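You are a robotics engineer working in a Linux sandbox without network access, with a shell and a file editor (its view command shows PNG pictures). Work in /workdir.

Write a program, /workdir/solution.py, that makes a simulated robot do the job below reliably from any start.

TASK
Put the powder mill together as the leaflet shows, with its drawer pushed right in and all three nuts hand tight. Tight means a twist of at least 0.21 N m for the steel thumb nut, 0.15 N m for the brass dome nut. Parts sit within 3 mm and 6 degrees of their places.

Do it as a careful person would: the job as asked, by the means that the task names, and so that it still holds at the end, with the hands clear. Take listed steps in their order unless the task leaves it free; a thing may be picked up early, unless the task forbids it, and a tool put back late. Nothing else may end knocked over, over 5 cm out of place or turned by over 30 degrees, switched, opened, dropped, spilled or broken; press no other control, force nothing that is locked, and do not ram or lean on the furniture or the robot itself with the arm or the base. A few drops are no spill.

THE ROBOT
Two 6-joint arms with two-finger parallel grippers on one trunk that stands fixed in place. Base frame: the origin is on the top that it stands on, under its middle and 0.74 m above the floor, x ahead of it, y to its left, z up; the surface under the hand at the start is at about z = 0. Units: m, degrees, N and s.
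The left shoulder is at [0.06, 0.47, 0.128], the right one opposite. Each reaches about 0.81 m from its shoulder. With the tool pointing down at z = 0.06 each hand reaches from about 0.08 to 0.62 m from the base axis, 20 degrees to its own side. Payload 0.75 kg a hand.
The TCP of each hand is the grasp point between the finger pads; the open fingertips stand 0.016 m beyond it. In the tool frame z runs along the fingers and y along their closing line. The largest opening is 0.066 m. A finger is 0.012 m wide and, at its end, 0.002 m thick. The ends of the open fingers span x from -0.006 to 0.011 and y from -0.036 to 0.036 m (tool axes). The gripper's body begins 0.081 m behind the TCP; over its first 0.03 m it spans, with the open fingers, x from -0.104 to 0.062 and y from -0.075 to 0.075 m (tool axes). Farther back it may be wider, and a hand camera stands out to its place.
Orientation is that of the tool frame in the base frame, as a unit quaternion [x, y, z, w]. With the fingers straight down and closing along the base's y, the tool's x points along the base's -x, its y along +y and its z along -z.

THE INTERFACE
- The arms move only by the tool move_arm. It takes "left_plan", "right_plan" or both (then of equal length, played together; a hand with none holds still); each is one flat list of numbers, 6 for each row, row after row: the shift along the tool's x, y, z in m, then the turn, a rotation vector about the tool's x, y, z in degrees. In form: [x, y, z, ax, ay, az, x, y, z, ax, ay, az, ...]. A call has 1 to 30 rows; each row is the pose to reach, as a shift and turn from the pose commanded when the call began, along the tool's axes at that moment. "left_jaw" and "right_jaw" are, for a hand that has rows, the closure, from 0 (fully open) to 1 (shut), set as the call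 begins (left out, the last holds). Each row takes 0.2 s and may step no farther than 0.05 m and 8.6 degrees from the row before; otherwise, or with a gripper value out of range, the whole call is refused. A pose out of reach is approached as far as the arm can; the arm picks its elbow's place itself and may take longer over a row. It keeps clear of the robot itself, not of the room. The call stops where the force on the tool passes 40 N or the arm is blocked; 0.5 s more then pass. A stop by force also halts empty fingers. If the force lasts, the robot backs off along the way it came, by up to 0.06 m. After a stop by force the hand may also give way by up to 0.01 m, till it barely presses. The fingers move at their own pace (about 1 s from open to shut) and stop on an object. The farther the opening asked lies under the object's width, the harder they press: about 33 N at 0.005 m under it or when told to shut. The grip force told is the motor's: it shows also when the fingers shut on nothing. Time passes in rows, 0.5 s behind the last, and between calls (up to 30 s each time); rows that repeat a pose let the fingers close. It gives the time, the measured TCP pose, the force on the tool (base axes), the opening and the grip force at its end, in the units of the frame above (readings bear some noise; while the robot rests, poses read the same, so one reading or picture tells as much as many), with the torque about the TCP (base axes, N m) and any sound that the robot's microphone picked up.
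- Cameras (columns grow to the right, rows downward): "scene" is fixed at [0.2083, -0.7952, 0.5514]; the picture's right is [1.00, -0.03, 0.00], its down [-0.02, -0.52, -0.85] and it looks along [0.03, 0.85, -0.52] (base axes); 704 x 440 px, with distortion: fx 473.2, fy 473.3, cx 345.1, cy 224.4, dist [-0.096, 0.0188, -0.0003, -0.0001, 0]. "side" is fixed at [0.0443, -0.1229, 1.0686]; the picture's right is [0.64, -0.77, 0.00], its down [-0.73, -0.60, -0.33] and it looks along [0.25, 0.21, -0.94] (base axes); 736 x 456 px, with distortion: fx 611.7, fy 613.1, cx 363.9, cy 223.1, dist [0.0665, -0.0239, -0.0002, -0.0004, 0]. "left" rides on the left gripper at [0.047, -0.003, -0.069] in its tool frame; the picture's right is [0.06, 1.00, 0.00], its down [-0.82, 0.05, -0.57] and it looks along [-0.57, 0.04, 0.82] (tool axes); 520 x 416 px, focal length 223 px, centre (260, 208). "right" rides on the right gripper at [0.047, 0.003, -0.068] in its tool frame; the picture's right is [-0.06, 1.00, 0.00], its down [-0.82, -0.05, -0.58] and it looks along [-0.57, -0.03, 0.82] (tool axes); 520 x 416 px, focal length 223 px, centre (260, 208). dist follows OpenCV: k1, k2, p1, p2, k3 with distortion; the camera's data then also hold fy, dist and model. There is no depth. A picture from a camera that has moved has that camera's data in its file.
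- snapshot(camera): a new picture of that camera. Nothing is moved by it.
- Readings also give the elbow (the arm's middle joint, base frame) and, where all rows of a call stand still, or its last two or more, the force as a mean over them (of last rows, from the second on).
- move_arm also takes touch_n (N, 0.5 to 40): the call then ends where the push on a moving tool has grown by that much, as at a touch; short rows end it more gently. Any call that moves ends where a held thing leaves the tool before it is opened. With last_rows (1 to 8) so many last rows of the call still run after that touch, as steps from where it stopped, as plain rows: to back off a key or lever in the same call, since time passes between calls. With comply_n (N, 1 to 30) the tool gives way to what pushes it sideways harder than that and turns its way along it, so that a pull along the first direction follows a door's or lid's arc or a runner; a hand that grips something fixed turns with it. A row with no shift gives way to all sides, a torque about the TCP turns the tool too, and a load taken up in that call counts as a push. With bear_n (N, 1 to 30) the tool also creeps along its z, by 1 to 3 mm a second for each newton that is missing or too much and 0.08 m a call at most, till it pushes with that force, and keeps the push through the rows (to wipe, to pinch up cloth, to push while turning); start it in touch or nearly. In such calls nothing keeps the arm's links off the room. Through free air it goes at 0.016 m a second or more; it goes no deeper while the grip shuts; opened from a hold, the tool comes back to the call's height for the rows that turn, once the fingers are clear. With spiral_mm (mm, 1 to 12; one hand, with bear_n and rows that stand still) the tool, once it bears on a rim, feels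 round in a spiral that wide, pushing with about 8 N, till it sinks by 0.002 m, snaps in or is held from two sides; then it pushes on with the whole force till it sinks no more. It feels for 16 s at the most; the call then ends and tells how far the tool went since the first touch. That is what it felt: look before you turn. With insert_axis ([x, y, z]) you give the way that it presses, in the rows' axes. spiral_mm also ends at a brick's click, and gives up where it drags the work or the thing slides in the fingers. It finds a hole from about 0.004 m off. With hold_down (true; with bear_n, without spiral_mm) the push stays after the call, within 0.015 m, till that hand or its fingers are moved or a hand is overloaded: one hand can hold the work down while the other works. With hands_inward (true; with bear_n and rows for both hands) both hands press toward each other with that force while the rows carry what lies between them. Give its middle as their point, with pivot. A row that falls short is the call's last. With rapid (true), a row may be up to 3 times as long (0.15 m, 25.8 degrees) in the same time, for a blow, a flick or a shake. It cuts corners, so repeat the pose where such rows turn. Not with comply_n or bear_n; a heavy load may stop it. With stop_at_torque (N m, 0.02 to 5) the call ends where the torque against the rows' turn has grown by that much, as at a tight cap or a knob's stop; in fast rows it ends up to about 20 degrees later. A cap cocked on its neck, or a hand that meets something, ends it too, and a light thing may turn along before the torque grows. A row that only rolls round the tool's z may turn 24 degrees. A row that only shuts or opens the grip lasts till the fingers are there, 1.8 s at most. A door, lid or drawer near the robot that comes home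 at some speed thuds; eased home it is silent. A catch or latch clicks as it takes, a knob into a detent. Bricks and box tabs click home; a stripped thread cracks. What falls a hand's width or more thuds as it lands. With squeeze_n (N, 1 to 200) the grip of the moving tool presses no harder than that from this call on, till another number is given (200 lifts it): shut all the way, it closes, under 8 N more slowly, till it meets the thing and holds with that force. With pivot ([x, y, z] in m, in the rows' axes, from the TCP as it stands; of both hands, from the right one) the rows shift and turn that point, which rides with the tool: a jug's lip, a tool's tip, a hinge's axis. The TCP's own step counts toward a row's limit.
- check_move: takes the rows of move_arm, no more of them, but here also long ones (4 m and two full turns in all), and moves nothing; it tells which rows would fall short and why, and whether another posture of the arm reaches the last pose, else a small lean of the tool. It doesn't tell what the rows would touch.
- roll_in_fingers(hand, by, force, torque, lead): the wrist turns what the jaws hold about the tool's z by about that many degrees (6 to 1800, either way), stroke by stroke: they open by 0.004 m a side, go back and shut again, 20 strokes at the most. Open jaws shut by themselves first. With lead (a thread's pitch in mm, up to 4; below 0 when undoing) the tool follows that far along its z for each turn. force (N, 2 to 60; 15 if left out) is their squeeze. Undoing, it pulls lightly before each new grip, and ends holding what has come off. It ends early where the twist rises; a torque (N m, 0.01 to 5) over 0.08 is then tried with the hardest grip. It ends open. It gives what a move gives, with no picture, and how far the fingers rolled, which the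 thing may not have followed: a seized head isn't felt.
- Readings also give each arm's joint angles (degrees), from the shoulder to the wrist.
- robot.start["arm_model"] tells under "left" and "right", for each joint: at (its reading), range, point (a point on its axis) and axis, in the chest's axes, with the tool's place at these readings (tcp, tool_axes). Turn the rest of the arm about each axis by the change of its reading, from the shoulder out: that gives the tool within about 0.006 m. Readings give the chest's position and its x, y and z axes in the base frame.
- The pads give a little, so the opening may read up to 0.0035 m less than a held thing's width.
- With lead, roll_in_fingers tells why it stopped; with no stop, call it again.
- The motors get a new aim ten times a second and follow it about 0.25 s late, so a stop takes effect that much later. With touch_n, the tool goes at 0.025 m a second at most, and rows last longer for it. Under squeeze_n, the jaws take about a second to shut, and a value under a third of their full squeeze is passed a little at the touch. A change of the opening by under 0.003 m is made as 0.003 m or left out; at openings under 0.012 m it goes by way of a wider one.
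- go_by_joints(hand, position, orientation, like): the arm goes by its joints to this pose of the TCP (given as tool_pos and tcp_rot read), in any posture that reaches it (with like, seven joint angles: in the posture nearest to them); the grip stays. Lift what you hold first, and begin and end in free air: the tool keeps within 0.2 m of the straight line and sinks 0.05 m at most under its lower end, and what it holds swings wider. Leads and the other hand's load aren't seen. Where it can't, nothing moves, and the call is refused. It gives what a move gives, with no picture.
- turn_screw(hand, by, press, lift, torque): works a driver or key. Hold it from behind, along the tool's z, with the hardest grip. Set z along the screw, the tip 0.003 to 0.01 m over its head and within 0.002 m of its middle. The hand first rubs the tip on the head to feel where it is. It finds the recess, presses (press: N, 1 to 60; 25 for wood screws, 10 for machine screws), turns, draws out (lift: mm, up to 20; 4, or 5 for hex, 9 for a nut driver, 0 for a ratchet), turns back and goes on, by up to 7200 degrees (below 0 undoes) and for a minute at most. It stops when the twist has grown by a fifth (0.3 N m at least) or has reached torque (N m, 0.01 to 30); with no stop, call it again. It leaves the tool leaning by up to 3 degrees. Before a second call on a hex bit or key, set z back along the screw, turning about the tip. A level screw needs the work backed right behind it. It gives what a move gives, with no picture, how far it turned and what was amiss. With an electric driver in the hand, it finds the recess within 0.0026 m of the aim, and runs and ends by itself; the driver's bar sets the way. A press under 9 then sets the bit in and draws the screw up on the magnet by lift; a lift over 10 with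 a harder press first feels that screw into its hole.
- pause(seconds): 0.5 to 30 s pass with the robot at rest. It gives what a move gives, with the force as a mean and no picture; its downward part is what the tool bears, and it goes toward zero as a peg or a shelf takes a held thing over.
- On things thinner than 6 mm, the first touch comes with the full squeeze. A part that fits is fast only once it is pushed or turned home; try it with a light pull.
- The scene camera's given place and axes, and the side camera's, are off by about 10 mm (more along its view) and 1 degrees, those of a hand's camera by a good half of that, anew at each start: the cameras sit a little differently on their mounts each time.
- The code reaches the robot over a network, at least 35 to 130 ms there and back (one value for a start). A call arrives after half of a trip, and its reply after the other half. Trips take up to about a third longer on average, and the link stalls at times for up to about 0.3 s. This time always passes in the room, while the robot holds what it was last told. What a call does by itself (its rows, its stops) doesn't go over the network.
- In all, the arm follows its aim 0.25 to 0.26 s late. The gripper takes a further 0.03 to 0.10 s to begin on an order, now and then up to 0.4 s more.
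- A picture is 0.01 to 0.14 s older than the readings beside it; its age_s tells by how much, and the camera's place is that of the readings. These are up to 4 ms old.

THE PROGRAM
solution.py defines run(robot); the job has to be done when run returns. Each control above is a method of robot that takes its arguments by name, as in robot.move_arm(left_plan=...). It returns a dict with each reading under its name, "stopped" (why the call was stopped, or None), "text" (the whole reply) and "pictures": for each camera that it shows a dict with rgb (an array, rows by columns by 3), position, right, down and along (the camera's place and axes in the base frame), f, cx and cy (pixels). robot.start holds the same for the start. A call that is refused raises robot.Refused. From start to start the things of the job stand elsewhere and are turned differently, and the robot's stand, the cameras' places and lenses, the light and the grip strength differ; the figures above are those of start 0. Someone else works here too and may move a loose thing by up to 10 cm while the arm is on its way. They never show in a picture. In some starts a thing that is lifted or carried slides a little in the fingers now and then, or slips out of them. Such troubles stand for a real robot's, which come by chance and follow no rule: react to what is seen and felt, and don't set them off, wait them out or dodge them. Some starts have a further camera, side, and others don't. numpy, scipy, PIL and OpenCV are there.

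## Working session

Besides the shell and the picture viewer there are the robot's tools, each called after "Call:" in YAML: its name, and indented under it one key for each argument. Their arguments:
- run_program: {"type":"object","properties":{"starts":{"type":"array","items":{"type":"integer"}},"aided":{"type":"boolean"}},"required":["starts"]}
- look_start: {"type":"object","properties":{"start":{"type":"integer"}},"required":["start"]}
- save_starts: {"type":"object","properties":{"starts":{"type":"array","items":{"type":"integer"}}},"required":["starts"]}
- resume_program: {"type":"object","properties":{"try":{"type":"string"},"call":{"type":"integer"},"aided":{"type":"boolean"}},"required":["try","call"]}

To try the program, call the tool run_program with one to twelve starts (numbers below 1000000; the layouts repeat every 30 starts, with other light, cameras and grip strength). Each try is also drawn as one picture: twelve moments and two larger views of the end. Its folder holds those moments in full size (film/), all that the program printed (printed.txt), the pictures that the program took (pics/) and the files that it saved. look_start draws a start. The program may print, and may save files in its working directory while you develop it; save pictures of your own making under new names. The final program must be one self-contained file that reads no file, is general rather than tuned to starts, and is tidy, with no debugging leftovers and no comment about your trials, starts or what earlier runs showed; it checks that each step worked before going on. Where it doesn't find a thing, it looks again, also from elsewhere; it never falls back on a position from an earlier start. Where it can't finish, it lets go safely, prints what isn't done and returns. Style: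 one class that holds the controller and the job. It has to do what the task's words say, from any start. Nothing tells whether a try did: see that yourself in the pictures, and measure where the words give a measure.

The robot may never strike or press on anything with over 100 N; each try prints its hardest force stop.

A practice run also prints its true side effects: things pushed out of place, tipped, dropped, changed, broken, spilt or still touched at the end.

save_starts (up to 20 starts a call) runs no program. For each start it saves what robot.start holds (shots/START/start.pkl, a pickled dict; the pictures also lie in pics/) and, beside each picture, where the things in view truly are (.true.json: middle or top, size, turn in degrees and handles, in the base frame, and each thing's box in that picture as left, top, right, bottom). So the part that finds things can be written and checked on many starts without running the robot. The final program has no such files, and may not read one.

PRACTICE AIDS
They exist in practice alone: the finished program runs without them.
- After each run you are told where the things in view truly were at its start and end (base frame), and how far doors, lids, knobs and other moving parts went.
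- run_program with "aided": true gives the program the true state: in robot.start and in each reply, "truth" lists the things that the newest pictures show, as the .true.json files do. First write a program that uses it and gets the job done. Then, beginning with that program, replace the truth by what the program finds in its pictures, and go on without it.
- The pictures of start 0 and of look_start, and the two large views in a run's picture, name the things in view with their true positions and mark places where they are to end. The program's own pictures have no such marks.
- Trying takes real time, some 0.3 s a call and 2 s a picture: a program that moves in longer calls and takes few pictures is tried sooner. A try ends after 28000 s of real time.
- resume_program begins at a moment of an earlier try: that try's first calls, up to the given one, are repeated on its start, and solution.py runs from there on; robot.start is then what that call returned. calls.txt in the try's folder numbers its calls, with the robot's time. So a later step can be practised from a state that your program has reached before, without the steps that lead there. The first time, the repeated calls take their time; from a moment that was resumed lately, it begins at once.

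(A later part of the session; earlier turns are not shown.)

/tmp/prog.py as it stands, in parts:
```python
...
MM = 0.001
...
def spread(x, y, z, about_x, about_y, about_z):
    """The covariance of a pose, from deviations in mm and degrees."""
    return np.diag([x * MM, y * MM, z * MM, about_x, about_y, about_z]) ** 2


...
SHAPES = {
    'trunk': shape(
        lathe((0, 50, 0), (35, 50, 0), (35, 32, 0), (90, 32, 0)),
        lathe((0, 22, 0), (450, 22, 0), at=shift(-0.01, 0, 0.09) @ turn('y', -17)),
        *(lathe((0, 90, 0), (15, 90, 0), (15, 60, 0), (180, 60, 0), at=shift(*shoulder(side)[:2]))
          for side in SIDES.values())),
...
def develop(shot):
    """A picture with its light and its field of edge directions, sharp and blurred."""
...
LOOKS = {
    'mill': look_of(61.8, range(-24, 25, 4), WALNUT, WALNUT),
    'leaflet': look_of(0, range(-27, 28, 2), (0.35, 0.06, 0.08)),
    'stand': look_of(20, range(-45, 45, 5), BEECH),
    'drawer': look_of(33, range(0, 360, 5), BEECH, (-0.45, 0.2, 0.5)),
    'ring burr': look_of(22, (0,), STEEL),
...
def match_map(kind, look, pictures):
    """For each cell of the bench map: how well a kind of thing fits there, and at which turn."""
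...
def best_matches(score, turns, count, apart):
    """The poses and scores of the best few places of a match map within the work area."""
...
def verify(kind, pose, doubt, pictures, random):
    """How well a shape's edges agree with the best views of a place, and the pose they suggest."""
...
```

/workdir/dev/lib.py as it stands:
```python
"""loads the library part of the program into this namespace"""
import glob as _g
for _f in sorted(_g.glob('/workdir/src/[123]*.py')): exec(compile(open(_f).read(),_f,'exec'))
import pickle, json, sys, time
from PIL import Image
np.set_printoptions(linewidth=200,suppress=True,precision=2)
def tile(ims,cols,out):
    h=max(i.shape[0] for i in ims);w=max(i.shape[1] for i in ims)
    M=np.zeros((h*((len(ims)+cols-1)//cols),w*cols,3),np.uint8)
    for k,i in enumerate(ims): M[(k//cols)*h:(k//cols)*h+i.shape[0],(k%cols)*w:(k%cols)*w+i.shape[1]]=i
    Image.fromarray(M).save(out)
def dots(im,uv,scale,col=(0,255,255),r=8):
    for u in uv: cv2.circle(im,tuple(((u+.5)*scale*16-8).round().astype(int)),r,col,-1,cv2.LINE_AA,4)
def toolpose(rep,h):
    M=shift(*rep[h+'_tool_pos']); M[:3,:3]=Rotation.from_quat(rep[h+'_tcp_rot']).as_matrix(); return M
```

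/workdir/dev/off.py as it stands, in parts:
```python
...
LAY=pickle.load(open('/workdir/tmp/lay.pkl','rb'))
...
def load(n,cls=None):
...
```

```bash
cd /workdir; cat src/70_handle.py
```

```text
    # ------------------------------------------------------------------ taking and putting

    def see(self, arm, part, moved, least):
        """Whether a new picture shows the part about where it is thought to be."""
        return self.find(part, self.look(arm), least, moved, (1, 3))

    def take(self, part, grip):
        """Comes down round a part, correcting by pictures, and shuts the fingers on it."""
        def over(lift):
            return shift(z=lift) @ self.pose(part) @ grip.grasp

        arm, hold, self.sought = grip.arm, grip.hold, part.name
        self.attach(part, None, self.pose(part) @ turn('z', grip.turn))
        skin, tipped = apply(self.pose(part), part.shape.skin), tilt(self.pose(part)) > 30
        yaws = tipped or len(HANDLING[part.kind].turns) < 3
        above = min(skin[:, 2].max() - apply(over(0), FINGERTIP * UP)[2], 0.022) + 6 * MM
        doubt = spread_of(shift(*-skin.mean(0)) @ self.pose(part), spread(1, 1, 0, tipped / 2, tipped / 2, yaws))
        self.travel(arm, self.within_reach(arm, over(above + 0.022)), gape(hold))
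        for lift, error, least in ((above, 3 if tipped or part.name in LOOSE_PARTS else 1.2, 0.35), (0, 0.5, 0.28)):
            if not self.see(arm, part, error ** 2 * doubt, least):
                raise Mishap(f'the {part.name} is not where it was')
            self.settle(arm, over(lift), 1.2 * MM, stride=0.012 if lift else 0.006)
        lying = self.pose(part)
        self.set_jaws(arm, 0)
        if not max(0.3 * MM, hold.width - 5 * MM) < arm.width < hold.width + 3 * MM:
            raise Mishap(f'the fingers missed the {part.name}')
        tool = self.pose(arm)
        across = apply(inverse(tool) @ lying, hold.point)[1]
        self.attach(part, arm, tool @ shift(y=-across) @ inverse(tool) @ lying,
                    spread(0.8, 0.8, 0.8, 1.5, 1.5, 1.5 * yaws))
        arm.load, arm.hold, arm.watcher = part, hold, None

    def carry(self, arm, pose):
        """The pose of the tool that brings its load to this pose."""
        return pose @ inverse(self.held(arm))

    def offset(self, part, seat):
        """The twist from a seat to where the part is."""
        return untwist(inverse(seat) @ self.pose(part))

    def check_load(self, arm):
        """Finds the load between the fingers, where it may have slid or swung."""
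        slid = spread_of(inverse(PAD) @ self.held(arm), spread(0.7, 0.1, 0.7, 0.4, 2, 0.4))
        if arm.watcher and self.find(arm.load, self.look(arm.watcher), 0.4, slid, (0.5, 2, 7)):
            self.find(arm.load, self.look(arm), 0.4)
        else:
            self.find(arm.load, self.look(arm), 0.3, slid, (0.5, 2, 7))

    def post_watcher(self, arm):
        """Brings the other hand's camera to where it sees the load swing, if it can get there."""
        watcher, reliefs = self.other(arm), grown(self.relief(hand=arm))
        posts = [shift(*self.pose(arm.load)[:2, 3]) @ turn('z', watcher.side * angle) @ LOOKOUT
                 for angle in range(50, 170, 10)]
        costs = [self.effort(watcher, post, 0, reliefs, gripper_points(OPENING))
                 - 4 * abs(post[:3, 2] @ self.pose(arm)[:3, 1]) for post in posts]
        if min(costs) < np.inf:
            self.travel(watcher, posts[np.argmin(costs)], OPENING, alone=False)
            arm.watcher = watcher

    def lift(self, arm):
        """Raises the load off the bench, or clear of what it is threaded on in the mill."""
        part, rise = arm.load, 0.03
        off = self.offset(part, self.seat(part.name))
        if np.linalg.norm(off[:2]) < 0.02:
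            rise = HANDLING[part.kind].entries[0] + 0.012 - off[2]
        if rise > 0:
            self.slide(arm, shift(z=rise) @ self.pose(arm))
        if part.kind != 'spindle':
            self.check_load(arm)

    def bring(self, arm, seat, entries):
        """Takes the load over a seat and lines it up anew above each entry."""
        self.travel(arm, self.carry(arm, shift(z=entries[0] + 0.012) @ seat()))
        arm.watcher = None
        if arm.load.kind == 'spindle':
            self.post_watcher(arm)
        self.check_load(arm)
        for entry in entries:
            self.line_up(arm, lambda: shift(z=entry + 4 * MM) @ seat())

    def line_up(self, arm, place):
        """Holds the load at a place until a picture no longer shows it to be off."""
        for _ in range(3):
            self.settle(arm, self.carry(arm, place()), 0.7 * MM, self.held(arm)[:3, 3])
            self.check_load(arm)
            off = self.offset(arm.load, place())
            if np.linalg.norm(off[:2]) < 1.3 * MM and np.linalg.norm(off[3:]) < 3:
                break

    def press(self, arm, seat, way=-UP, push=5 * MM):
        """Moves the load one way to a pose and by push beyond, or until something stops it.

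        Returns how far short of the pose it is.
        """
        left = goal = way @ (seat - self.pose(arm.load))[:3, 3]
        while goal > -push and left - goal < max(push, 5.5 * MM):
            goal = max(goal - 4 * MM, -push)
            tool = self.carry(arm, shift(*-goal * way) @ seat)
            if way[2] < -0.9:
                self.creep(arm, tool, self.held(arm)[:3, 3], free=False)
            else:
                self.slide(arm, tool, 2.5 * MM, free=False)
            left = way @ (seat - self.pose(arm.load))[:3, 3]
            if left - goal > 2.5 * MM and -way[2] * arm.force[2] > FIRM_PUSH:
                break
        return left

    def lower(self, arm, seat, tries=NUDGES, near=2.5 * MM):
        """Lowers the load on to its seat; where it catches, backs off and tries a little aside."""
        left = None
        for aside in tries:
            if left is not None:
                self.slide(arm, shift(z=4 * MM) @ self.pose(arm), free=False)
                self.check_load(arm)
                self.line_up(arm, lambda: seat() @ aside @ shift(z=left + 4 * MM))
            left = self.press(arm, seat() @ aside)
            self.check_load(arm)
            left = min(left, self.offset(arm.load, seat())[2])
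            if left < near:
                return
        raise Mishap(f'the {arm.load.name} does not go down')

    def let_go(self, arm):
        part, arm.load = arm.load, None
        self.attach(part, None, self.pose(part))
        return part

    def lose_load(self, arm):
        """Notes where to look first for a load that has slipped: on its seat, if it was over that."""
        part = self.let_go(arm)
        seat = self.seat(part.name) @ shift(z=HANDLING[part.kind].thread)
        off = self.offset(part, seat)
        if np.linalg.norm(off[:2]) < 0.01:
            self.attach(part, self.things['mill'], seat @ turn('z', off[5]))
        elif part.kind == 'spindle':
            self.attach(part, None, self.spindle_stand())
        raise Mishap(f'the {part.name} slipped out of the fingers')

    def release(self, arm):
        self.let_go(arm)
        self.set_jaws(arm, ajar(arm.hold))
        self.rise(arm, 0.035)

    def set_down(self, arm, spot):
        """Puts the load on a free spot of the bench."""
        part = arm.load
        self.bring(arm, lambda: spot, [0.013])
        self.lower(arm, lambda: spot, near=8 * MM)
        self.release(arm)
        self.attach(part, None, spot)

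    def move_on_bench(self, part, relay):
        self.take(part, relay.grip)
        self.lift(relay.grip.arm)
        self.set_down(relay.grip.arm, relay.spot)

    def set_aside(self, part):
        """Moves a part to a free spot, if it can be taken. Returns whether it could."""
        relay = self.plan_relay(part, self.rate_grips(part, [], 0, HANDLING[part.kind].pinches), onward=False)
        if relay.cost < np.inf:
            self.move_on_bench(part, relay)
        return relay.cost < np.inf

    def loose_parts(self):
        return [self.things[name] for name in LOOSE_PARTS if self.things[name].parent is None]

    def fetch(self, part, seats):
        """Takes a part with a grip that suits one of the seats, moving things first if need be."""
        way = HANDLING[part.kind]
        for _ in range(4):
            grips = self.rate_grips(part, seats, way.entries[0] + 0.012, way.pinches)
            grip = min(grips, key=lambda grip: grip.cost + grip.take + grip.put)
            cost = grip.cost + grip.take + grip.put
            relay = self.plan_relay(part, grips) if cost > 7 and part.name in LOOSE_PARTS else None
            if relay and relay.cost + 1.5 < cost:
                self.move_on_bench(part, relay)
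            elif cost < np.inf:
                self.take(part, grip)
                self.lift(grip.arm)
                return grip
            else:
                near = [other for other in self.loose_parts() if other is not part
                        and np.linalg.norm(self.offset(other, self.pose(part))[:3]) < 0.13]
                if not any(self.set_aside(other) for other in self.random.permutation(near)):
                    break
        raise Mishap(f'there is no way to take the {part.name}')
```

```bash
cd /workdir; cat src/80_job.py
```

```text
    # ------------------------------------------------------------------ the steps

    def seat(self, name):
        """Where a part belongs in the mill."""
        side = {'thumb nut 1': 1, 'thumb nut 2': -1}.get(name, 0)
        return (self.pose(self.things['mill']) @ shift(0, side * POST * MM, HANDLING[kind_of(name)].level)
                @ turn('z', 90 if name == 'bridge bar' else 0))

    def confirm(self, arm, part, seat):
        """Checks by a picture that a part lies on its seat; from then on it belongs to the mill."""
        mill, yaws = self.things['mill'], 2 * (len(HANDLING[part.kind].turns) < 3)
        for _ in range(3):
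            self.attach(part, mill, seat())
            seen = self.see(arm, part, spread(0.8, 0.8, 1, 1, 1, yaws), 0.3)
            off = self.offset(part, seat())
            if seen and np.linalg.norm(off[:3]) < 3 * MM and np.linalg.norm(off[3:]) < 6:
                return self.attach(part, mill, seat() @ turn('z', off[5]))
            self.rise(arm, 0.015)
            self.roll(arm, -15 * np.sign(self.wound(arm)))
        self.attach(part, mill if seen else None, self.pose(part))
        raise Mishap(f'the {part.name} is not on its seat')

    def put_in(self, name):
        """Takes a part and lowers it on to its seat, or on to the start of its thread."""
        def seat(angle):
            return self.seat(name) @ shift(z=way.thread) @ turn('z', angle)

        part, way = self.things[name], HANDLING[kind_of(name)]
        angles, tries = way.turns, NUDGES
        if name == 'crank':
            flats = heading(inverse(self.seat(name)) @ self.pose(self.things['spindle']))
            angles, tries = flats + np.array(HEX_TURNS), TWISTS
        grip = self.fetch(part, [seat(angle) for angle in angles])
        place = functools.partial(seat, angles[grip.seat])
        self.bring(grip.arm, place, way.entries - way.thread)
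        self.lower(grip.arm, place, tries)
        self.release(grip.arm)
        self.confirm(grip.arm.watcher or grip.arm, part, place)

    def clear_doorway(self):
        """Moves aside the parts that stand where the drawer has to pass."""
        for part in self.loose_parts():
            points = apply(inverse(self.pose(self.things['mill'])) @ self.pose(part), part.shape.skin)
            inside = (points > DOORWAY.min(0)) & (points < DOORWAY.max(0))
            if part.kind != 'drawer' and inside[:, :2].all(1).any() and not self.set_aside(part):
                raise Mishap(f'the {part.name} is in the way of the drawer')

    def start_drawer(self):
        """Slides the drawer, nose down on the mill's foot, a little way into its opening."""
        def seat(x, sunk=0, dip=5):
            return self.seat('drawer') @ shift(x, 0, -sunk) @ DRAWER_NOSE @ turn('y', dip) @ inverse(DRAWER_NOSE)

        drawer, inward = self.things['drawer'], self.seat('drawer')[:3, 0]
        self.clear_doorway()
        arm = self.fetch(drawer, [seat(DRAWER_STARTED, dip=0)]).arm
        self.bring(arm, lambda: seat(DRAWER_OUT), [0])
        for sunk in (1.5 * MM, 3 * MM, 0, 4.5 * MM):
            self.press(arm, seat(DRAWER_OUT), push=sunk)
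            if self.press(arm, seat(DRAWER_ENTERED, sunk), inward, 0) < 5 * MM:
                self.slide(arm, self.carry(arm, seat(DRAWER_ENTERED, dip=1)), 3 * MM, free=False)
                self.press(arm, seat(DRAWER_STARTED, dip=1), inward, 0)
            self.check_load(arm)
            reached = self.offset(drawer, self.seat('drawer'))
            if reached[0] > DRAWER_ENTERED:
                self.release(arm)
                return self.attach(drawer, self.things['mill'], self.seat('drawer') @ twist(reached * [1, 1, 0, 0, 0, 1]))
            self.slide(arm, shift(*inward * (DRAWER_OUT - reached[0])) @ self.pose(arm), 3 * MM, free=False)
            self.line_up(arm, lambda: seat(DRAWER_OUT, -4 * MM))
        raise Mishap('the drawer catches at the opening')

    def shut_drawer(self):
        """Takes the drawer by its knob and guides it right in."""
        def home():
            return self.seat('drawer') @ shift(x=DRAWER_HOME)

        drawer = self.things['drawer']
        grip = min(self.rate_grips(drawer, [home() @ shift(x=-6 * MM)], 0.04, [KNOB]),
                   key=lambda grip: grip.cost + grip.take + grip.put)
        if grip.take + grip.put == np.inf:
            raise Mishap("the drawer's knob is out of reach")
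        self.take(drawer, grip)
        self.check_load(grip.arm)
        for push in (7 * MM, 14 * MM):
            left = self.press(grip.arm, home(), home()[:3, 0], push)
            if left < 2.5 * MM:
                break
        self.release(grip.arm)
        self.confirm(grip.arm, drawer, home)

    # ------------------------------------------------------------------ the nuts

    def over_nut(self, arm, name, height, wound=-STROKE):
        """The tool's pose for turning a nut that stands this far over its seat."""
        centre = apply(self.seat(name), np.array([0, 0, height + NUTS[kind_of(name)].pads]))
        joints = self.joints_for(arm, self.within_reach(arm, shift(*centre) @ DOWN @ shift(z=-PAD[2, 3])))
        return self.tool(arm, np.r_[joints[:5], -arm.side * wound]) @ shift(x=-1.5 * MM)

    def wound(self, arm):
        """How far the hand is turned clockwise from the middle of its range."""
        return -arm.side * arm.joints[5]

    def grip_nut(self, arm, name, height, wound=-STROKE):
        """Winds the open hand back over a nut, shuts the fingers on it and bears down lightly."""
        hold = HANDLING[kind_of(name)].pinches[0]
        aside = (self.over_nut(arm, name, height, self.wound(arm)) - self.pose(arm))[:3, 3]
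        if np.linalg.norm([*aside[:2], max(0, aside[2])]) > 3 * MM:
            self.settle(arm, shift(*aside[:2], max(0, aside[2])) @ self.pose(arm), 1.5 * MM)
        if self.roll(arm, wound - self.wound(arm), stop_at_torque=0.3)['stopped']:
            raise Mishap(f'the fingers catch beside the {name}')
        self.look(arm)
        self.settle(arm, self.over_nut(arm, name, height, wound), point=PAD[:3, 3], stride=0.006)
        self.set_jaws(arm, 0)
        if abs(arm.width + 1.5 * MM - hold.width) > 3.5 * MM:
            raise Mishap(f'the fingers missed the {name}')
        self.creep(arm, shift(z=-1 * MM) @ self.pose(arm), PAD[:3, 3], free=False)

    def twist_felt(self, arm, reply):
        """The torque against a clockwise turn of the hand."""
        return -np.dot(reply[arm.name + '_moment'], self.pose(arm)[:3, 2])

    def draw_up(self, arm, nut, idle):
        """Turns a snug nut on in small steps, to the twist aimed at or until the fingers slip.

        idle is the twist that reads when the nut turns freely. Returns the two highest twists.
        """
        twists, width, place = [0, 0], arm.width, self.pose(arm)[:3, 3]
        while self.wound(arm) < STROKE and np.mean(twists[-2:]) < nut.aim and len(twists) < 14:
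            twists.append(self.twist_felt(arm, self.roll(arm, nut.step, step=3, rest=3)) - idle)
            if abs(arm.width - width) > 1 * MM or np.linalg.norm(self.pose(arm)[:3, 3] - place) > 2.5 * MM:
                break
        return sorted(twists)[-2:]

    def reach_nut(self, name, height):
        """Brings the nearer hand, ajar, above a nut. Returns its arm."""
        arm = min(self.arms, key=lambda arm: np.linalg.norm(self.seat(name)[:3, 3] - shoulder(arm.side)))
        above = self.within_reach(arm, shift(z=0.025) @ self.over_nut(arm, name, height))
        self.travel(arm, above, ajar(HANDLING[kind_of(name)].pinches[0]))
        return arm

    def crank_direction(self, arm):
        """Finds which way the crank points, in the mill's frame."""
        def agreement(angle):
            pose = inverse(picture.camera) @ self.seat('crank') @ turn('z', angle)
            points, normals = visible_edges(picture, crank.shape, pose, others)
            along = sample(picture.coarse, project(picture, apply(pose, points))[None])[0] if len(points) else 0
            return np.sum(along * doubled(normals)) / (len(points) + 40)

        crank = self.things['crank']
        for _ in range(3):
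            picture = self.look(arm)
            others = self.scene(picture, crank)
            angle = max(range(0, 360, 3), key=agreement)
            self.attach(crank, self.things['mill'], self.seat('crank') @ turn('z', angle))
            if self.find(crank, picture, 0.45, spread(0.5, 0.5, 0.7, 1, 1.5, 2)):
                return heading(inverse(self.seat('crank')) @ self.pose(crank))
            self.roll(arm, -70 if self.wound(arm) > 0 else 70)
        raise Mishap('the crank is not seen')

    def block_crank(self, arm):
        """Holds the shut fingers in the crank's way, so that the spindle can't turn along."""
        crank = heading(self.pose(self.things['crank']))
        angle = next(angle for angle in arm.side * np.array([95, 115, 75]) if abs(wrapped(angle - crank)) > 19.9)
        stop = shift(*self.pose(self.things['mill'])[:2, 3]) @ turn('z', angle) @ CRANK_STOP
        self.travel(arm, stop @ shift(z=-0.1), 0, alone=False)
        self.look(arm)
        self.settle(arm, stop, 2 * MM)

    def tighten(self, name):
        """Screws a nut down stroke by stroke, until it has borne the twist in four readings."""
        part, nut, hold = self.things[name], NUTS[kind_of(name)], HANDLING[kind_of(name)].pinches[0]
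        if part.parent is None:
            self.put_in(name)
        height, idle, borne = self.offset(part, self.seat(name))[2], [], []
        arm = self.reach_nut(name, height)
        if self.mishaps:
            self.confirm(arm, part, lambda: self.seat(name) @ shift(z=height))
        if name == 'dome nut':
            self.crank_direction(arm)
            self.block_crank(self.other(arm))
        while sum(twist > nut.enough for twist in borne) < 4:
            if len(idle) > 14 or len(borne) > 30:
                raise Mishap(f'the {name} does not get tight')
            self.grip_nut(arm, name, height)
            start = self.wound(arm)
            reply = self.roll(arm, STROKE - start, step=16, stop_at_torque=0.1)
            height = max(0, height - nut.pitch * (self.wound(arm) - start) / 360)
            self.attach(part, self.things['mill'], self.seat(name) @ shift(z=height))
            if reply['stopped']:
                borne += self.draw_up(arm, nut, np.median(idle or [0.05]))
            else:
                idle, borne = [*idle, self.twist_felt(arm, reply)], []
            self.set_jaws(arm, ajar(hold))
        if name == 'dome nut':
            self.slide(self.other(arm), self.pose(self.other(arm)) @ shift(z=-0.1))
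        self.rise(arm, 0.03)
        self.confirm(arm, part, lambda: self.seat(name))

    def point_crank(self):
        """Turns the crank, by the tight dome nut, to the direction that the leaflet shows."""
        arm = self.reach_nut('dome nut', 0)
        for _ in range(4):
            way = (self.crank_direction(arm) - CRANK_POINTS + 40) % 360 - 40
            if abs(way) < 2.5:
                return
            self.grip_nut(arm, 'dome nut', 0, -way / 2)
            self.roll(arm, way, step=11)
            self.set_jaws(arm, ajar(HANDLING['dome nut'].pinches[0]))
            self.rise(arm, 0.025)
        raise Mishap('the crank does not point the right way')

    # ------------------------------------------------------------------ the whole job

    def prepare(self):
        """Finds where each camera sits on its gripper."""
        self.ease_off(self.arms)
        for arm in self.arms:
            self.calibrate_mount(self.as_picture(arm, self.snapshot(arm)))

    def free_hands(self):
        """Puts down what the hands hold and draws them back."""
        self.ease_off(self.arms)
        for arm in self.arms:
            if arm.load:
                self.lift(arm)
                self.set_down(arm, self.spot_for_load(arm))
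            elif self.pose(arm)[2, 3] < 0.26:
                self.set_jaws(arm, min(OPENING, arm.width + 9 * MM))
                self.slide(arm, self.within_reach(arm, self.pose(arm) @ shift(z=-0.04)))

    def spot_for_load(self, arm):
        """The free spot on which a hand most easily puts down what it holds."""
        part, reliefs = arm.load, grown(self.relief())
        grip = Record(arm=arm, hold=arm.hold, grasp=inverse(self.held(arm)))
        if part.kind == 'spindle':
            spots = [self.spindle_stand() @ turn('z', angle) for angle in HEX_TURNS]
        else:
            spots = [spot @ turn('z', angle) for spot in self.free_spots(part, np.zeros(3))
                     for angle in HANDLING[part.kind].turns[::3]]
        effort, which = self.easiest(grip, shift(z=5 * MM) @ spots, 0.04, reliefs, ajar)
        if effort == np.inf:
            raise Mishap(f'there is no room to put down the {part.name}')
        return spots[which]

    def steps(self):
        def put(name):
            return f'put in the {name}', lambda: self.put_in(name)

        def tighten(name):
            return f'tighten the {name}', lambda: self.tighten(name)

        return [('find the cameras', self.prepare), ('look over the bench', self.survey),
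                ('start the drawer', self.start_drawer), ('push the drawer in', self.shut_drawer),
                put('ring burr'), put('spindle'), put('hopper'), put('bridge bar'),
                put('thumb nut 1'), put('thumb nut 2'), tighten('thumb nut 1'), tighten('thumb nut 2'),
                put('collar'), put('crank'), put('dome nut'), tighten('dome nut'),
                ('turn the crank to its place', self.point_crank),
                ('clear the hands', lambda: [self.park(arm) for arm in self.arms])]

    def attempt(self, title, step):
        """Does a step; after a mishap, frees the hands, looks round and tries again."""
        self.mishaps = 0
        while self.mishaps < 6:
            try:
                if self.mishaps:
                    self.free_hands()
                    self.search()
                step()
                return True
            except (Mishap, self.robot.Refused) as mishap:
                print(f'{title}: {mishap}')
                self.mishaps += 1
        return False

    def run(self):
        steps = self.steps()
        while steps and self.attempt(*steps[0]):
            del steps[0]
        if steps:
            self.attempt('let go', self.free_hands)
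            print('Not done: ' + '; '.join(title for title, _ in steps))
        else:
            print('The mill is put together.')


def run(robot):
    MillAssembly(robot).run()
```

```bash
cd /workdir/dev; cat build.py harness.py t12.py sv5.py off.py
```

```text
import glob,sys
src=''.join(open(f).read() for f in sorted(glob.glob('/workdir/src/[1-9]*.py')))
if len(sys.argv)>1 and sys.argv[1]!='final':
    src+='\n'+open('/workdir/dev/harness.py').read()+'\n'+open('/workdir/dev/'+sys.argv[1]+'.py').read()
    for a in sys.argv[2:]: src+='\n'+a+'\n'
compile(src,'solution.py','exec'); open('/workdir/solution.py','w').write(src); print(len(src.splitlines()),'lines')
import pickle, os, time, traceback
from PIL import Image
np.set_printoptions(linewidth=200,suppress=True,precision=2)
U=np.array([1000,1000,1000,1,1,1.])
RESUME=None; VERBOSE=1; OVERLAY=True; MAXCALLS=1100; UNTIL=99; import sys
class Spy:
    def __init__(s,robot,n=0): s.r=robot; s.n=n; s.start=robot.start; s.Refused=robot.Refused; s.truth=robot.start.get('truth'); s.last=robot.start; s.wall={}; s.seen={}
    def __getattr__(s,k):
        f=getattr(s.r,k)
        def call(**a):
            s.n+=1
            if s.n>MAXCALLS: raise SystemExit('too many calls')
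            t0=time.time(); rep=f(**a); w=s.wall.setdefault(k,[0,0]); w[0]+=1; w[1]+=time.time()-t0
            if rep.get('truth'): s.truth=rep['truth']
            if 't' in rep: s.last=rep
            extra={x:v for x,v in rep.items() if not x.startswith(('left_','right_','chest','stopped in','stops so far')) and x not in('text','pictures','truth','t','taken') and 'allow a turn' not in x and v is not None}
            if extra: print(f'  #{s.n} {k}',str(extra)[:200])
            return rep
        return call
NAMES={'powder drawer':'drawer','ring burr':'ring burr','burr spindle':'spindle','brass hopper':'hopper','green bridge bar':'bridge bar','cream spacer collar':'collar','red crank':'crank','steel thumb nut':'thumb nut','brass dome nut':'dome nut'}
def truepose(t):
    k=NAMES[t['name']]; x,y=t['centre'][:2]; z=t['foot_top_z'][0]; yaw=t['yaw']
    if k=='drawer': return shift(x,y,z)@turn('z',yaw+90)@shift(x=.0087)
    if k=='crank': return shift(x,y,z)@turn('z',yaw)@shift(x=-.0367)
    return shift(x,y,z)@turn('z',yaw)
class Dev(MillAssembly):
    def __init__(s,robot):
        if RESUME:
            d=pickle.load(open(RESUME,'rb')); n=d.pop('n'); s.__dict__.update(d); s.robot=Spy(robot,n)
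            for t in s.things.values():
                if t.kind in SHAPES: t.shape=SHAPES[t.kind]
        else: super().__init__(Spy(robot))
        s.pic=None
    def checkpoint(s,tag):
        d={k:v for k,v in s.__dict__.items() if k not in('robot','pic')}; d['n']=s.robot.n
        sh={n:t.shape for n,t in s.things.items()}
        for t in s.things.values():
            if t.kind in SHAPES: t.shape=None
        pickle.dump(d,open(f'ck_{tag}.pkl','wb'))
        for n,t in s.things.items(): t.shape=sh[n]
        print(f'== checkpoint {tag} call {s.robot.n} t={s.robot.last["t"]}',flush=True)
    def fit(s,thing,picture,moved):
        r=super().fit(thing,picture,moved); s.fits.append(r.agreement); return r
    fits=[]
    def find(s,thing,picture,*a,**k):
        p0=inverse(s.pose(picture.arm.camera,picture))@s.pose(thing,picture); s.fits=[]
        r=super().find(thing,picture,*a,**k)
        d=untwist(inverse(p0)@inverse(s.pose(picture.arm.camera,picture))@s.pose(thing,picture))*U
        if max(s.fits)>-1 and (thing.name!='mill' or not r or np.abs(d).max()>2):
            print(f'  #{getattr(picture,"n",s.robot.n)} fit {thing.name} {r} a={np.round(s.fits,2)} d={np.round(d,1)}')
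        return r
    def look(s,arm):
        s.flush(); s.pic=super().look(arm); s.pic.n=s.robot.n; return s.pic
    def send(s,*a,**k):
        s.flush(); return super().send(*a,**k)
    def flush(s):
        p,s.pic=s.pic,None
        if p is None or not OVERLAY: return
        C=inverse(s.pose(p.arm.camera,p)); sc=[(t.shape,C@s.pose(t,p)) for t in s.things.values()]
        os.makedirs('ov',exist_ok=True)
        E=[project(p,apply(M,visible_edges(p,sh,M,sc[:k]+sc[k+1:])[0])) for k,(sh,M) in enumerate(sc)]
        pickle.dump(dict(rgb=p.rgb,free=np.packbits(p.free),focal=p.focal,edges=np.vstack([np.empty((0,2))]+E),poses={n:(t.kind,M) for (n,t),(_,M) in zip(s.things.items(),sc)},cam=inverse(C),tool=s.pose(p.arm,p),joints=p.joints[p.arm.name],arm=p.arm.name,width=p.width,truth=s.robot.truth),open(f'ov/{p.n:04d}.pkl','wb'))
    def report(s):
        for a in s.arms: print(a.name,'base',s.state[a.slot[:6]]*U,'off',s.state[a.slot[6:12]],'eye',s.state[a.camera.slot]*U,'trim',a.trim)
    def truth(s,kind):
        for t in s.robot.truth or []:
            if NAMES.get(t["name"])==kind and (kind!="thumb nut" or t["centre"][2]>.012):
                m=inverse(s.pose(s.things['mill'])) if 'mill' in s.things else np.eye(4)
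                print('  truth',kind,'mill frame',np.round(apply(m,np.array(t['centre']))*1000,1),'z',t['foot_top_z'],'yaw',round(t['yaw']-heading(inverse(m)),1),'tilt',t['tilt'])
def guarded(d,f):
    out=sys.stdout; sys.stdout=open('log.txt','w',buffering=1); t0=time.time(); c0=time.process_time()
    try: f(d)
    except (Exception,SystemExit): traceback.print_exc(file=sys.stdout); print('!! crashed',traceback.format_exc().splitlines()[-1])
    pickle.dump(getattr(d,'lags',[]),open('lags.pkl','wb'))
    d.flush(); print('!! calls',d.robot.n,'steps',getattr(d,'done',0),f'wall {time.time()-t0:.0f} cpu {time.process_time()-c0:.0f}',{k:(v[0],round(v[1])) for k,v in d.robot.wall.items()})
    sys.stdout.close(); sys.stdout=out
    print(*[l[3:130] for l in open('log.txt').read().splitlines() if l.startswith('!!')][-7:],sep='\n')
TRUE={v:k for k,v in NAMES.items()}
class Full(Dev):
    done=0
    def steps(s): return [(t,s.logged(t,f)) for t,f in super().steps()[s.done:UNTIL]]
    def logged(s,t,f):
        def g():
            try: f()
            except (Mishap,s.robot.Refused) as m: print(f'!! #{s.robot.n} {t}: {m}'); raise
        return g
    def tr(s,name):
        """true pose of a part in the true mill frame"""
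        T=[truepose(t) if abs(t['tilt'])<60 else None for t in s.robot.truth or [] if t['name']==TRUE.get(kind_of(name))]
        if not hasattr(s,'M'):
            for t in s.robot.truth or []:
                if t['name']=='burr spindle' and t['foot_top_z'][0]<.01: s.M=shift(*t['centre'][:2])@turn('z',t['yaw']+90)@shift(-.04,-.275)
        if not T or not hasattr(s,'M') or name not in s.things: return '-'
        e=inverse(s.pose(s.things['mill']))@s.pose(s.things[name]); L=[t for t in s.robot.truth if t['name']==TRUE[kind_of(name)]]
        t=min(L,key=lambda t:np.linalg.norm((inverse(s.M)@truepose(t))[:3,3]-e[:3,3])); P=inverse(s.M)@truepose(t)
        return f'true {np.round(P[:3,3]*1000,1)} y{heading(P):.0f} t{t["tilt"]} est {np.round(e[:3,3]*1000,1)} y{heading(e):.0f} t{tilt(e):.1f}'
    def attempt(s,title,step):
        print('=====',title,'#',s.robot.n,flush=True); r=super().attempt(title,step)
        if r and title!='let go':
            s.done+=1; s.flush(); s.checkpoint(f'{s.done:02d}')
        return r
    def look(s,arm):
        p=super().look(arm); s.tr('spindle'); return p
    def take(s,part,g):
        print(f' take {part.name} {g.arm.name} pinch {g.hold.point*1000} cost {g.cost:.1f}+{g.take:.1f}+{g.put:.1f}'); super().take(part,g); print('  taken w',g.arm.width,s.tr(part.name))
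    def check_load(s,arm,*a):
        try: super().check_load(arm,*a)
        finally:
            if arm.load: print('     load',s.tr(arm.load.name),'w',arm.width)
    def press(s,arm,*a,**k):
        r=super().press(arm,*a,**k); print(f'  press left {r*1000:.1f} F',s.robot.last[arm.name+'_force'],'off',np.round(s.offset(arm.load,a[0])*U,1)); return r
    def confirm(s,arm,part,seat):
        try: super().confirm(arm,part,seat)
        finally: print('  CONFIRM',part.name,s.tr(part.name))
    def twist_felt(s,arm,reply):
        r=super().twist_felt(arm,reply); print(f'    twist {r:.2f} wound {s.wound(arm):.0f} w {arm.width} tcp',np.round(apply(inverse(s.pose(s.things["mill"])),s.pose(arm)[:3,3])*1000,1)); return r
    def draw_up(s,arm,nut,idle):
        r=super().draw_up(arm,nut,idle); print(f'  DRAWN {r:.2f} idle {idle:.2f}'); return r
    def grip_nut(s,arm,name,*a):
        super().grip_nut(arm,name,*a); print('   regrip w',arm.width,s.tr(name))
    def locate(s,names,pics):
        r=super().locate(names,pics); print(' located',*[f'{n}{np.round(s.pose(s.things[n])[:2,3]*1000)}' for n in names if n not in r],'missing',r); return r
    def settle(s,arm,goal,*a,**k):
        n=s.robot.n; super().settle(arm,goal,*a,**k); p=a[1] if len(a)>1 else k.get('point',np.zeros(3))
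        print(f'    settle {s.robot.n-n} err',np.round((apply(s.pose(arm),p)-apply(goal,p))*1000,1),'rot %.1f elbow %.0f'%(np.linalg.norm(untwist(inverse(goal)@s.pose(arm))[3:]),arm.joints[2]))
    def crank_direction(s,arm):
        r=super().crank_direction(arm); print(f'  CRANK {r:.1f}',s.tr('crank')); return r
    lags=[]
    def drive(s,arm,path,width=None,free=True):
        j0=arm.joints; super().drive(arm,path,width,free); s.lags.append(dict(n=s.robot.n,arm=arm.name,j0=j0,goal=path[-1],prev=path[-2] if len(path)>1 else j0,aim=arm.aim,j1=arm.joints,free=free,load=arm.load and arm.load.name,lag=arm.trim))
    def checkpoint(s,tag):
        super().checkpoint(tag); pickle.dump(s.lags,open('lags.pkl','wb'))
    def let_go(s,arm):
        print('  let go',arm.load.name,'w',arm.width); return super().let_go(arm)
def run(robot): guarded(Full(robot),Full.run)
from off import *
import os
if not os.path.exists('../tmp/cal1.pkl'):
    D={}
    for n in STARTS:
        s,P=load(n); P=P[2:] if len(P)>12 else P; [setattr(p,"camera",s.pose(p.arm.camera,p)) for p in P]; s.calibrate(P)
        D[n]=[(p.rgb,np.packbits(p.free),p.focal,p.camera) for p in P]
    pickle.dump(D,open('../tmp/cal1.pkl','wb'))
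D=pickle.load(open('/workdir/tmp/cal1.pkl','rb'))
def pics(n):
    o=[]
    for r in D[n]:
        p=develop(dict(rgb=r[0],f=r[2],cx=260,cy=208)); p.camera=r[3]; p.free=np.unpackbits(r[1])[:416*520].reshape(416,520); o.append(p)
    return o
rng=np.random.default_rng(0); t0=time.time(); R={}
for n in list(D)[:int(sys.argv[1])]:
    P=pics(n); M=truemill(n)
    for kind in LOOKS:
        if kind=='mill': T=[M]
        elif kind=='stand': T=[M@shift(.04,.275)]
        elif kind=='leaflet': T=[shift(*t['centre'][:2]) for t in LAY[n%30] if 'leaflet' in t['name']]
        else: T=[truepose(t) for t in LAY[n%30] if NAMES.get(t['name'])==kind]
        C=list(candidates(kind,len(T)+3,P,rng) if 'TIPS' not in globals() else candidates(kind,LOOKS[kind],len(T)+3,P,rng))
        ok=np.array([[np.linalg.norm((p-t)[:2,3])<(.03 if kind=='leaflet' else .008) for t in T] for s,p in C]).reshape(len(C),-1); S=np.array([s for s,p in C])
        R.setdefault(kind,[]).append(((ok*S[:,None]).max(0).min() if T else 1,S[~ok.any(1)].max()))
for k,v in R.items(): v=np.array(v); print(f'{k:11s} true',np.sort(v[:,0]),'false',np.sort(v[:,1])[::-1][:4])
print(len(P),time.time()-t0)
"""offline access to the whole program"""
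import glob as _g
exec(compile(''.join(open(_f).read() for _f in sorted(_g.glob('/workdir/src/[1-9]*.py'))),'prog','exec'))
open('/tmp/prog.py','w').write(''.join(open(_f).read() for _f in sorted(_g.glob('/workdir/src/[1-9]*.py'))))
import pickle, json, sys, time
from PIL import Image
from lib import tile,dots
np.set_printoptions(linewidth=200,suppress=True,precision=2)
U=np.array([1000,1000,1000,1,1,1.])
LAY=pickle.load(open('/workdir/tmp/lay.pkl','rb'))
NAMES={'powder drawer':'drawer','ring burr':'ring burr','burr spindle':'spindle','brass hopper':'hopper','green bridge bar':'bridge bar','cream spacer collar':'collar','red crank':'crank','steel thumb nut':'thumb nut','brass dome nut':'dome nut'}
def truepose(t):
    k=NAMES[t['name']]; x,y=t['centre'][:2]; z=t['foot_top_z'][0]; yaw=t['yaw']
    if k=='drawer': return shift(x,y,z)@turn('z',yaw+90)@shift(x=.0087)
    if k=='crank': return shift(x,y,z)@turn('z',yaw)@shift(x=-.0367)
    return shift(x,y,z)@turn('z',yaw)
def truemill(n):
    t=[t for t in LAY[n%30] if t['name']=='burr spindle'][0]
    return shift(*t['centre'][:2])@turn('z',t['yaw']+90)@shift(-.04,-.275)
STARTS=[120,135,140,142,148,129,143,123,141,149,138,130,144,132]
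def load(n,cls=None):
    d=pickle.load(open(_g.glob(f'/workdir/runs/*_start{n}/survey.pkl')[-1],'rb'))
    st=dict(d['start']); st['pictures']={r['arm']:r['shot'] for r in d['rec'][:2]}
    s=(cls or MillAssembly)(Record(start=st)); pics=[]
    for r in d['rec']:
        a=[a for a in s.arms if a.name==r['arm']][0]
        for b in s.arms: b.joints=r['joints'][b.name]
        a.width=r['width']; pics.append(s.as_picture(a,r['shot']))
    for p in pics[:2]: s.calibrate_mount(p)
    for p in pics: s.mask_hands(p)
    return s,pics
```

```bash
cd /workdir; diff tmp/src_031/37_find.py src/37_find.py; cat dev/mt0.py; ls runs | tail -30; df -h /workdir | tail -1
```

```text
11c11
<     return Record(level=level * MM, turns=turns, tints=np.float32(tints))
---
>     return Record(rest=np.eye(4), level=level * MM, band=0.5 * MM, turns=turns, tints=np.float32(tints))
21a22
>     'spindle': look_of(35, (0,), STEEL),
28a30,34
> TIPS = {'ring burr': [turn('y', 91.5)], 'spindle': [turn('y', 93.4)], 'hopper': [turn('y', 66)],
>         'thumb nut': [turn('y', 90)], 'collar': [turn('y', 90)], 'dome nut': [turn('y', 90)],
>         'crank': [turn('x', 86), turn('x', -86)]}
> SKY = Record(focal=6000, centre=np.full(2, 750), free=np.ones((1500, 1500), np.uint8),
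>              camera=shift(z=2) @ turn('z', 90) @ turn('x', 180))
32a39,53
> def outline(kind, pose):
>     """Points on the edges that a thing shows from above, and their normals as a map has them."""
>     points, normals = visible_edges(SKY, SHAPES[kind], inverse(SKY.camera) @ pose)
>     return apply(pose, points), doubled(normals)
> 
> 
> def tipped_looks(kind):
>     """How a part looks in each of the ways in which it can lie on its side."""
>     for tip in TIPS.get(kind, ()):
>         skin = apply(tip, SHAPES[kind].skin)
>         rest = shift(*-skin.mean(0)[:2], -skin[:, 2].min()) @ tip
>         yield Record(rest=rest, level=np.median(outline(kind, rest)[0][:, 2]), band=10 * MM,
>                      turns=range(0, 360, 4), tints=LOOKS[kind].tints)
> 
> 
65c86
< def match_map(kind, pictures):
---
> def match_map(kind, look, pictures):
67d87
<     look, body = LOOKS[kind], SHAPES[kind]
74,75c94,95
<     outline = (np.abs(body.points[:, 2] - look.level) < 0.5 * MM) & (np.abs(body.strides[:, 2]) < 0.01 * MM)
<     faces = [np.unique((np.vstack(solid.skin) * [1, 1, 0]).round(3), axis=0) for solid in body.solids]
---
>     faces = [np.unique((apply(look.rest, np.vstack(solid.skin)) * [1, 1, 0]).round(3), axis=0)
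>              for solid in SHAPES[kind].solids]
79,81c99,101
<         along = apply(spin, body.strides[outline])[:, :2]
<         wanted = doubled(along / np.linalg.norm(along, axis=1, keepdims=True) * [1, -1])
<         edges = sum(template_mean(layers[k], apply(spin, body.points[outline]), wanted[:, k]) for k in (0, 1))
---
>         points, normals = outline(kind, spin @ look.rest)
>         level = np.abs(points[:, 2] - look.level) < look.band
>         edges = sum(template_mean(layers[k], points[level], normals[level, k]) for k in (0, 1))
122,124c142,147
< def candidates(kind, count, pictures, random):
<     """The likeliest poses of a kind of thing, each with a score, by its look and its edges."""
<     size = np.ptp(SHAPES[kind].skin, axis=0).max()
---
> def candidates(kind, look, count, pictures, random):
>     """The likeliest poses of a kind of thing, each with a score, by its look and its edges.
> 
>     The outline of a part on its side leaves open which way it points.
>     """
>     size, tipped = np.ptp(SHAPES[kind].skin, axis=0).max(), tilt(look.rest) > 0
126,129c149,153
<     doubt = spread(error, error, 0, 0, 0, 2.5 * (len(LOOKS[kind].turns) > 1))
<     for pose, match in best_matches(*match_map(kind, pictures), count, max(0.02, size / 4)):
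<         agreement, pose = verify(kind, pose, doubt, pictures, random)
<         yield match * agreement ** 2, knob_first(pose, pictures) if kind == 'drawer' else pose
---
>     doubt = spread_of(look.rest, spread(error, error, 0, 0, 0, 2.5 * (len(look.turns) > 1) + 4 * tipped))
>     for place, match in best_matches(*match_map(kind, look, pictures), count, max(0.02, size / 4)):
>         for angle in (0, 90, 180, 270) if tipped else (0,):
>             agreement, pose = verify(kind, place @ turn('z', angle) @ look.rest, doubt, pictures, random)
>             yield match * agreement ** 2, knob_first(pose, pictures) if kind == 'drawer' else pose
exec(open('off.py').read())
import os
res={}
for n in sorted(int(x) for x in os.listdir('/workdir/shots') if x.isdigit()):
    st=pickle.load(open(f'/workdir/shots/{n}/start.pkl','rb'))
    for k in (0,1):
        s=MillAssembly(Record(start=st)); arm=s.arms[k]
        pic=s.as_picture(arm,st['pictures'][arm.name])
        fingers=Record(name='fingers',shape=finger_edges(pic.width),parent=arm,anchor=np.eye(4),slot=s.new_slot(FIXED))
        t0=time.time()
        fits=[s.fit(fingers,pic,FIXED) for _ in range(12)]
        a=np.array([f.agreement for f in fits]); b=fits[a.argmax()]
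        good=sum(f.agreement>0 and np.abs((f.state-b.state)[arm.camera.slot][:3]).max()<.0015 for f in fits)
        print(n,arm.name,'best %.2f'%a.max(),'good',good,'others',np.sort(a)[::-1][good:good+2],b.state[arm.camera.slot]*U,'%.1fs'%(time.time()-t0))
        res[n,k]=b.state[arm.camera.slot]*U
R=np.array(list(res.values())); print(R.mean(0),R.std(0),np.abs(R).max(0))
028_start40
028_start41
028_start42
028_start58
029_start38
030_start41
031_start43
031_start44
031_start45
031_start46
031_start47
031_start48
031_start49
031_start50
031_start51
031_start52
031_start53
031_start54
033_start43
033_start55
033_start56
033_start57
033_start59
033_start60
033_start61
033_start62
033_start63
033_start64
033_start66
033_start71
/dev/vda        252G   11G   71G  13% /
```

```bash
cd /workdir/dev; cat > sv6.py <<'EOF'
from off import *
D=pickle.load(open('/workdir/tmp/cal1.pkl','rb'))
def pics(n):
    o=[]
    for r in D[n]:
        p=develop(dict(rgb=r[0],f=r[2],cx=260,cy=208)); p.camera=r[3]; p.free=np.unpackbits(r[1])[:416*520].reshape(416,520); o.append(p)
    return o
if __name__=='__main__':
  rng=np.random.default_rng(0)
  for n in D:
    P=pics(n); kind='leaflet'; look=LOOKS[kind]
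    T=[(t['centre'][:2],t['yaw']) for t in LAY[n%30] if 'leaflet' in t['name']]
    size=np.ptp(SHAPES[kind].skin,axis=0).max(); error=max(2.5,.02*size/MM); doubt=spread(error,error,0,0,0,2.5)
    out=[]
    for place,match in best_matches(*match_map(kind,look,P),4,size/4):
        A=[verify(kind,place,doubt,P,rng) for _ in range(2)]
        d=min([np.array(c)-place[:2,3] for c,y in T],key=np.linalg.norm,default=np.ones(2))
        out.append(f'{(d*1000).round()} m{match:.2f} a{A[0][0]:.2f}/{A[1][0]:.2f}')
    print(n,len(T),' | '.join(out),flush=True)
EOF
time python sv6.py
```

```text
120 1 [2. 4.] m0.78 a0.96/0.96 | [   4. -100.] m0.60 a0.39/0.40 | [  0. 108.] m0.59 a0.46/0.46 | [370.  82.] m0.48 a0.29/0.28
135 1 [-172.  647.] m0.74 a0.94/0.94 | [-148.  545.] m0.60 a0.39/0.39 | [-196.  749.] m0.56 a0.47/0.47 | [-24.  93.] m0.48 a0.20/0.20
140 1 [ 7. -4.] m0.62 a0.93/0.94 | [-181.  646.] m0.61 a0.93/0.93 | [-15.  98.] m0.52 a0.42/0.42 | [-161.  542.] m0.51 a0.53/0.53
142 1 [-2. -4.] m0.73 a0.94/0.94 | [ 12. 100.] m0.60 a0.19/0.18 | [ -16. -114.] m0.58 a0.40/0.40 | [ 26. 220.] m0.44 a0.30/0.31
148 1 [0. 3.] m0.76 a0.96/0.96 | [ -22. -103.] m0.59 a0.44/0.44 | [ 20. 107.] m0.58 a0.41/0.41 | [ -42. -207.] m0.42 a0.41/0.41
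129 1 [-3.  0.] m0.81 a0.96/0.96 | [ -15. -104.] m0.62 a0.42/0.42 | [ 11. 106.] m0.62 a0.28/0.28 | [101.  18.] m0.50 a0.50/0.51
143 2 [1. 4.] m0.78 a0.96/0.96 | [  -5. -100.] m0.61 a0.31/0.31 | [  5. 108.] m0.59 a0.39/0.39 | [425.  14.] m0.49 a0.35/0.35
123 1 [ 2. -2.] m0.76 a0.95/0.95 | [ -22. -106.] m0.60 a0.32/0.32 | [ 26. 100.] m0.59 a0.32/0.32 | [130.  96.] m0.47 a0.28/0.29
141 1 [-4.  4.] m0.65 a0.93/0.93 | [  2. 108.] m0.49 a0.25/0.25 | [ -10. -100.] m0.49 a0.35/0.35 | [ 414. -228.] m0.45 a0.28/0.29
149 2 [0. 2.] m0.75 a0.93/0.93 | [  14. -106.] m0.59 a0.51/0.52 | [-14. 106.] m0.57 a0.56/0.56 | [-12.  45.] m0.52 a0.66/0.52
138 1 [ 3. -4.] m0.69 a0.94/0.94 | [   9. -108.] m0.55 a0.36/0.36 | [ -1. 100.] m0.50 a0.35/0.35 | [  13. -212.] m0.45 a0.26/0.27
130 1 [-7. -0.] m0.71 a0.94/0.94 | [ -25. -108.] m0.57 a0.47/0.47 | [ 11. 108.] m0.55 a0.43/0.43 | [149. 254.] m0.48 a0.40/0.40
144 1 [-161.  696.] m0.72 a0.93/0.94 | [-179.  802.] m0.57 a0.56/0.55 | [-145.  592.] m0.56 a0.60/0.53 | [-7. 40.] m0.52 a0.68/0.69
132 1 [-1. -2.] m0.72 a0.94/0.94 | [  -3. -106.] m0.58 a0.39/0.38 | [  1. 102.] m0.57 a0.31/0.31 | [   1. -210.] m0.42 a0.63/0.63
real	0m40.787s
user	0m42.717s
sys	0m0.834s
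```

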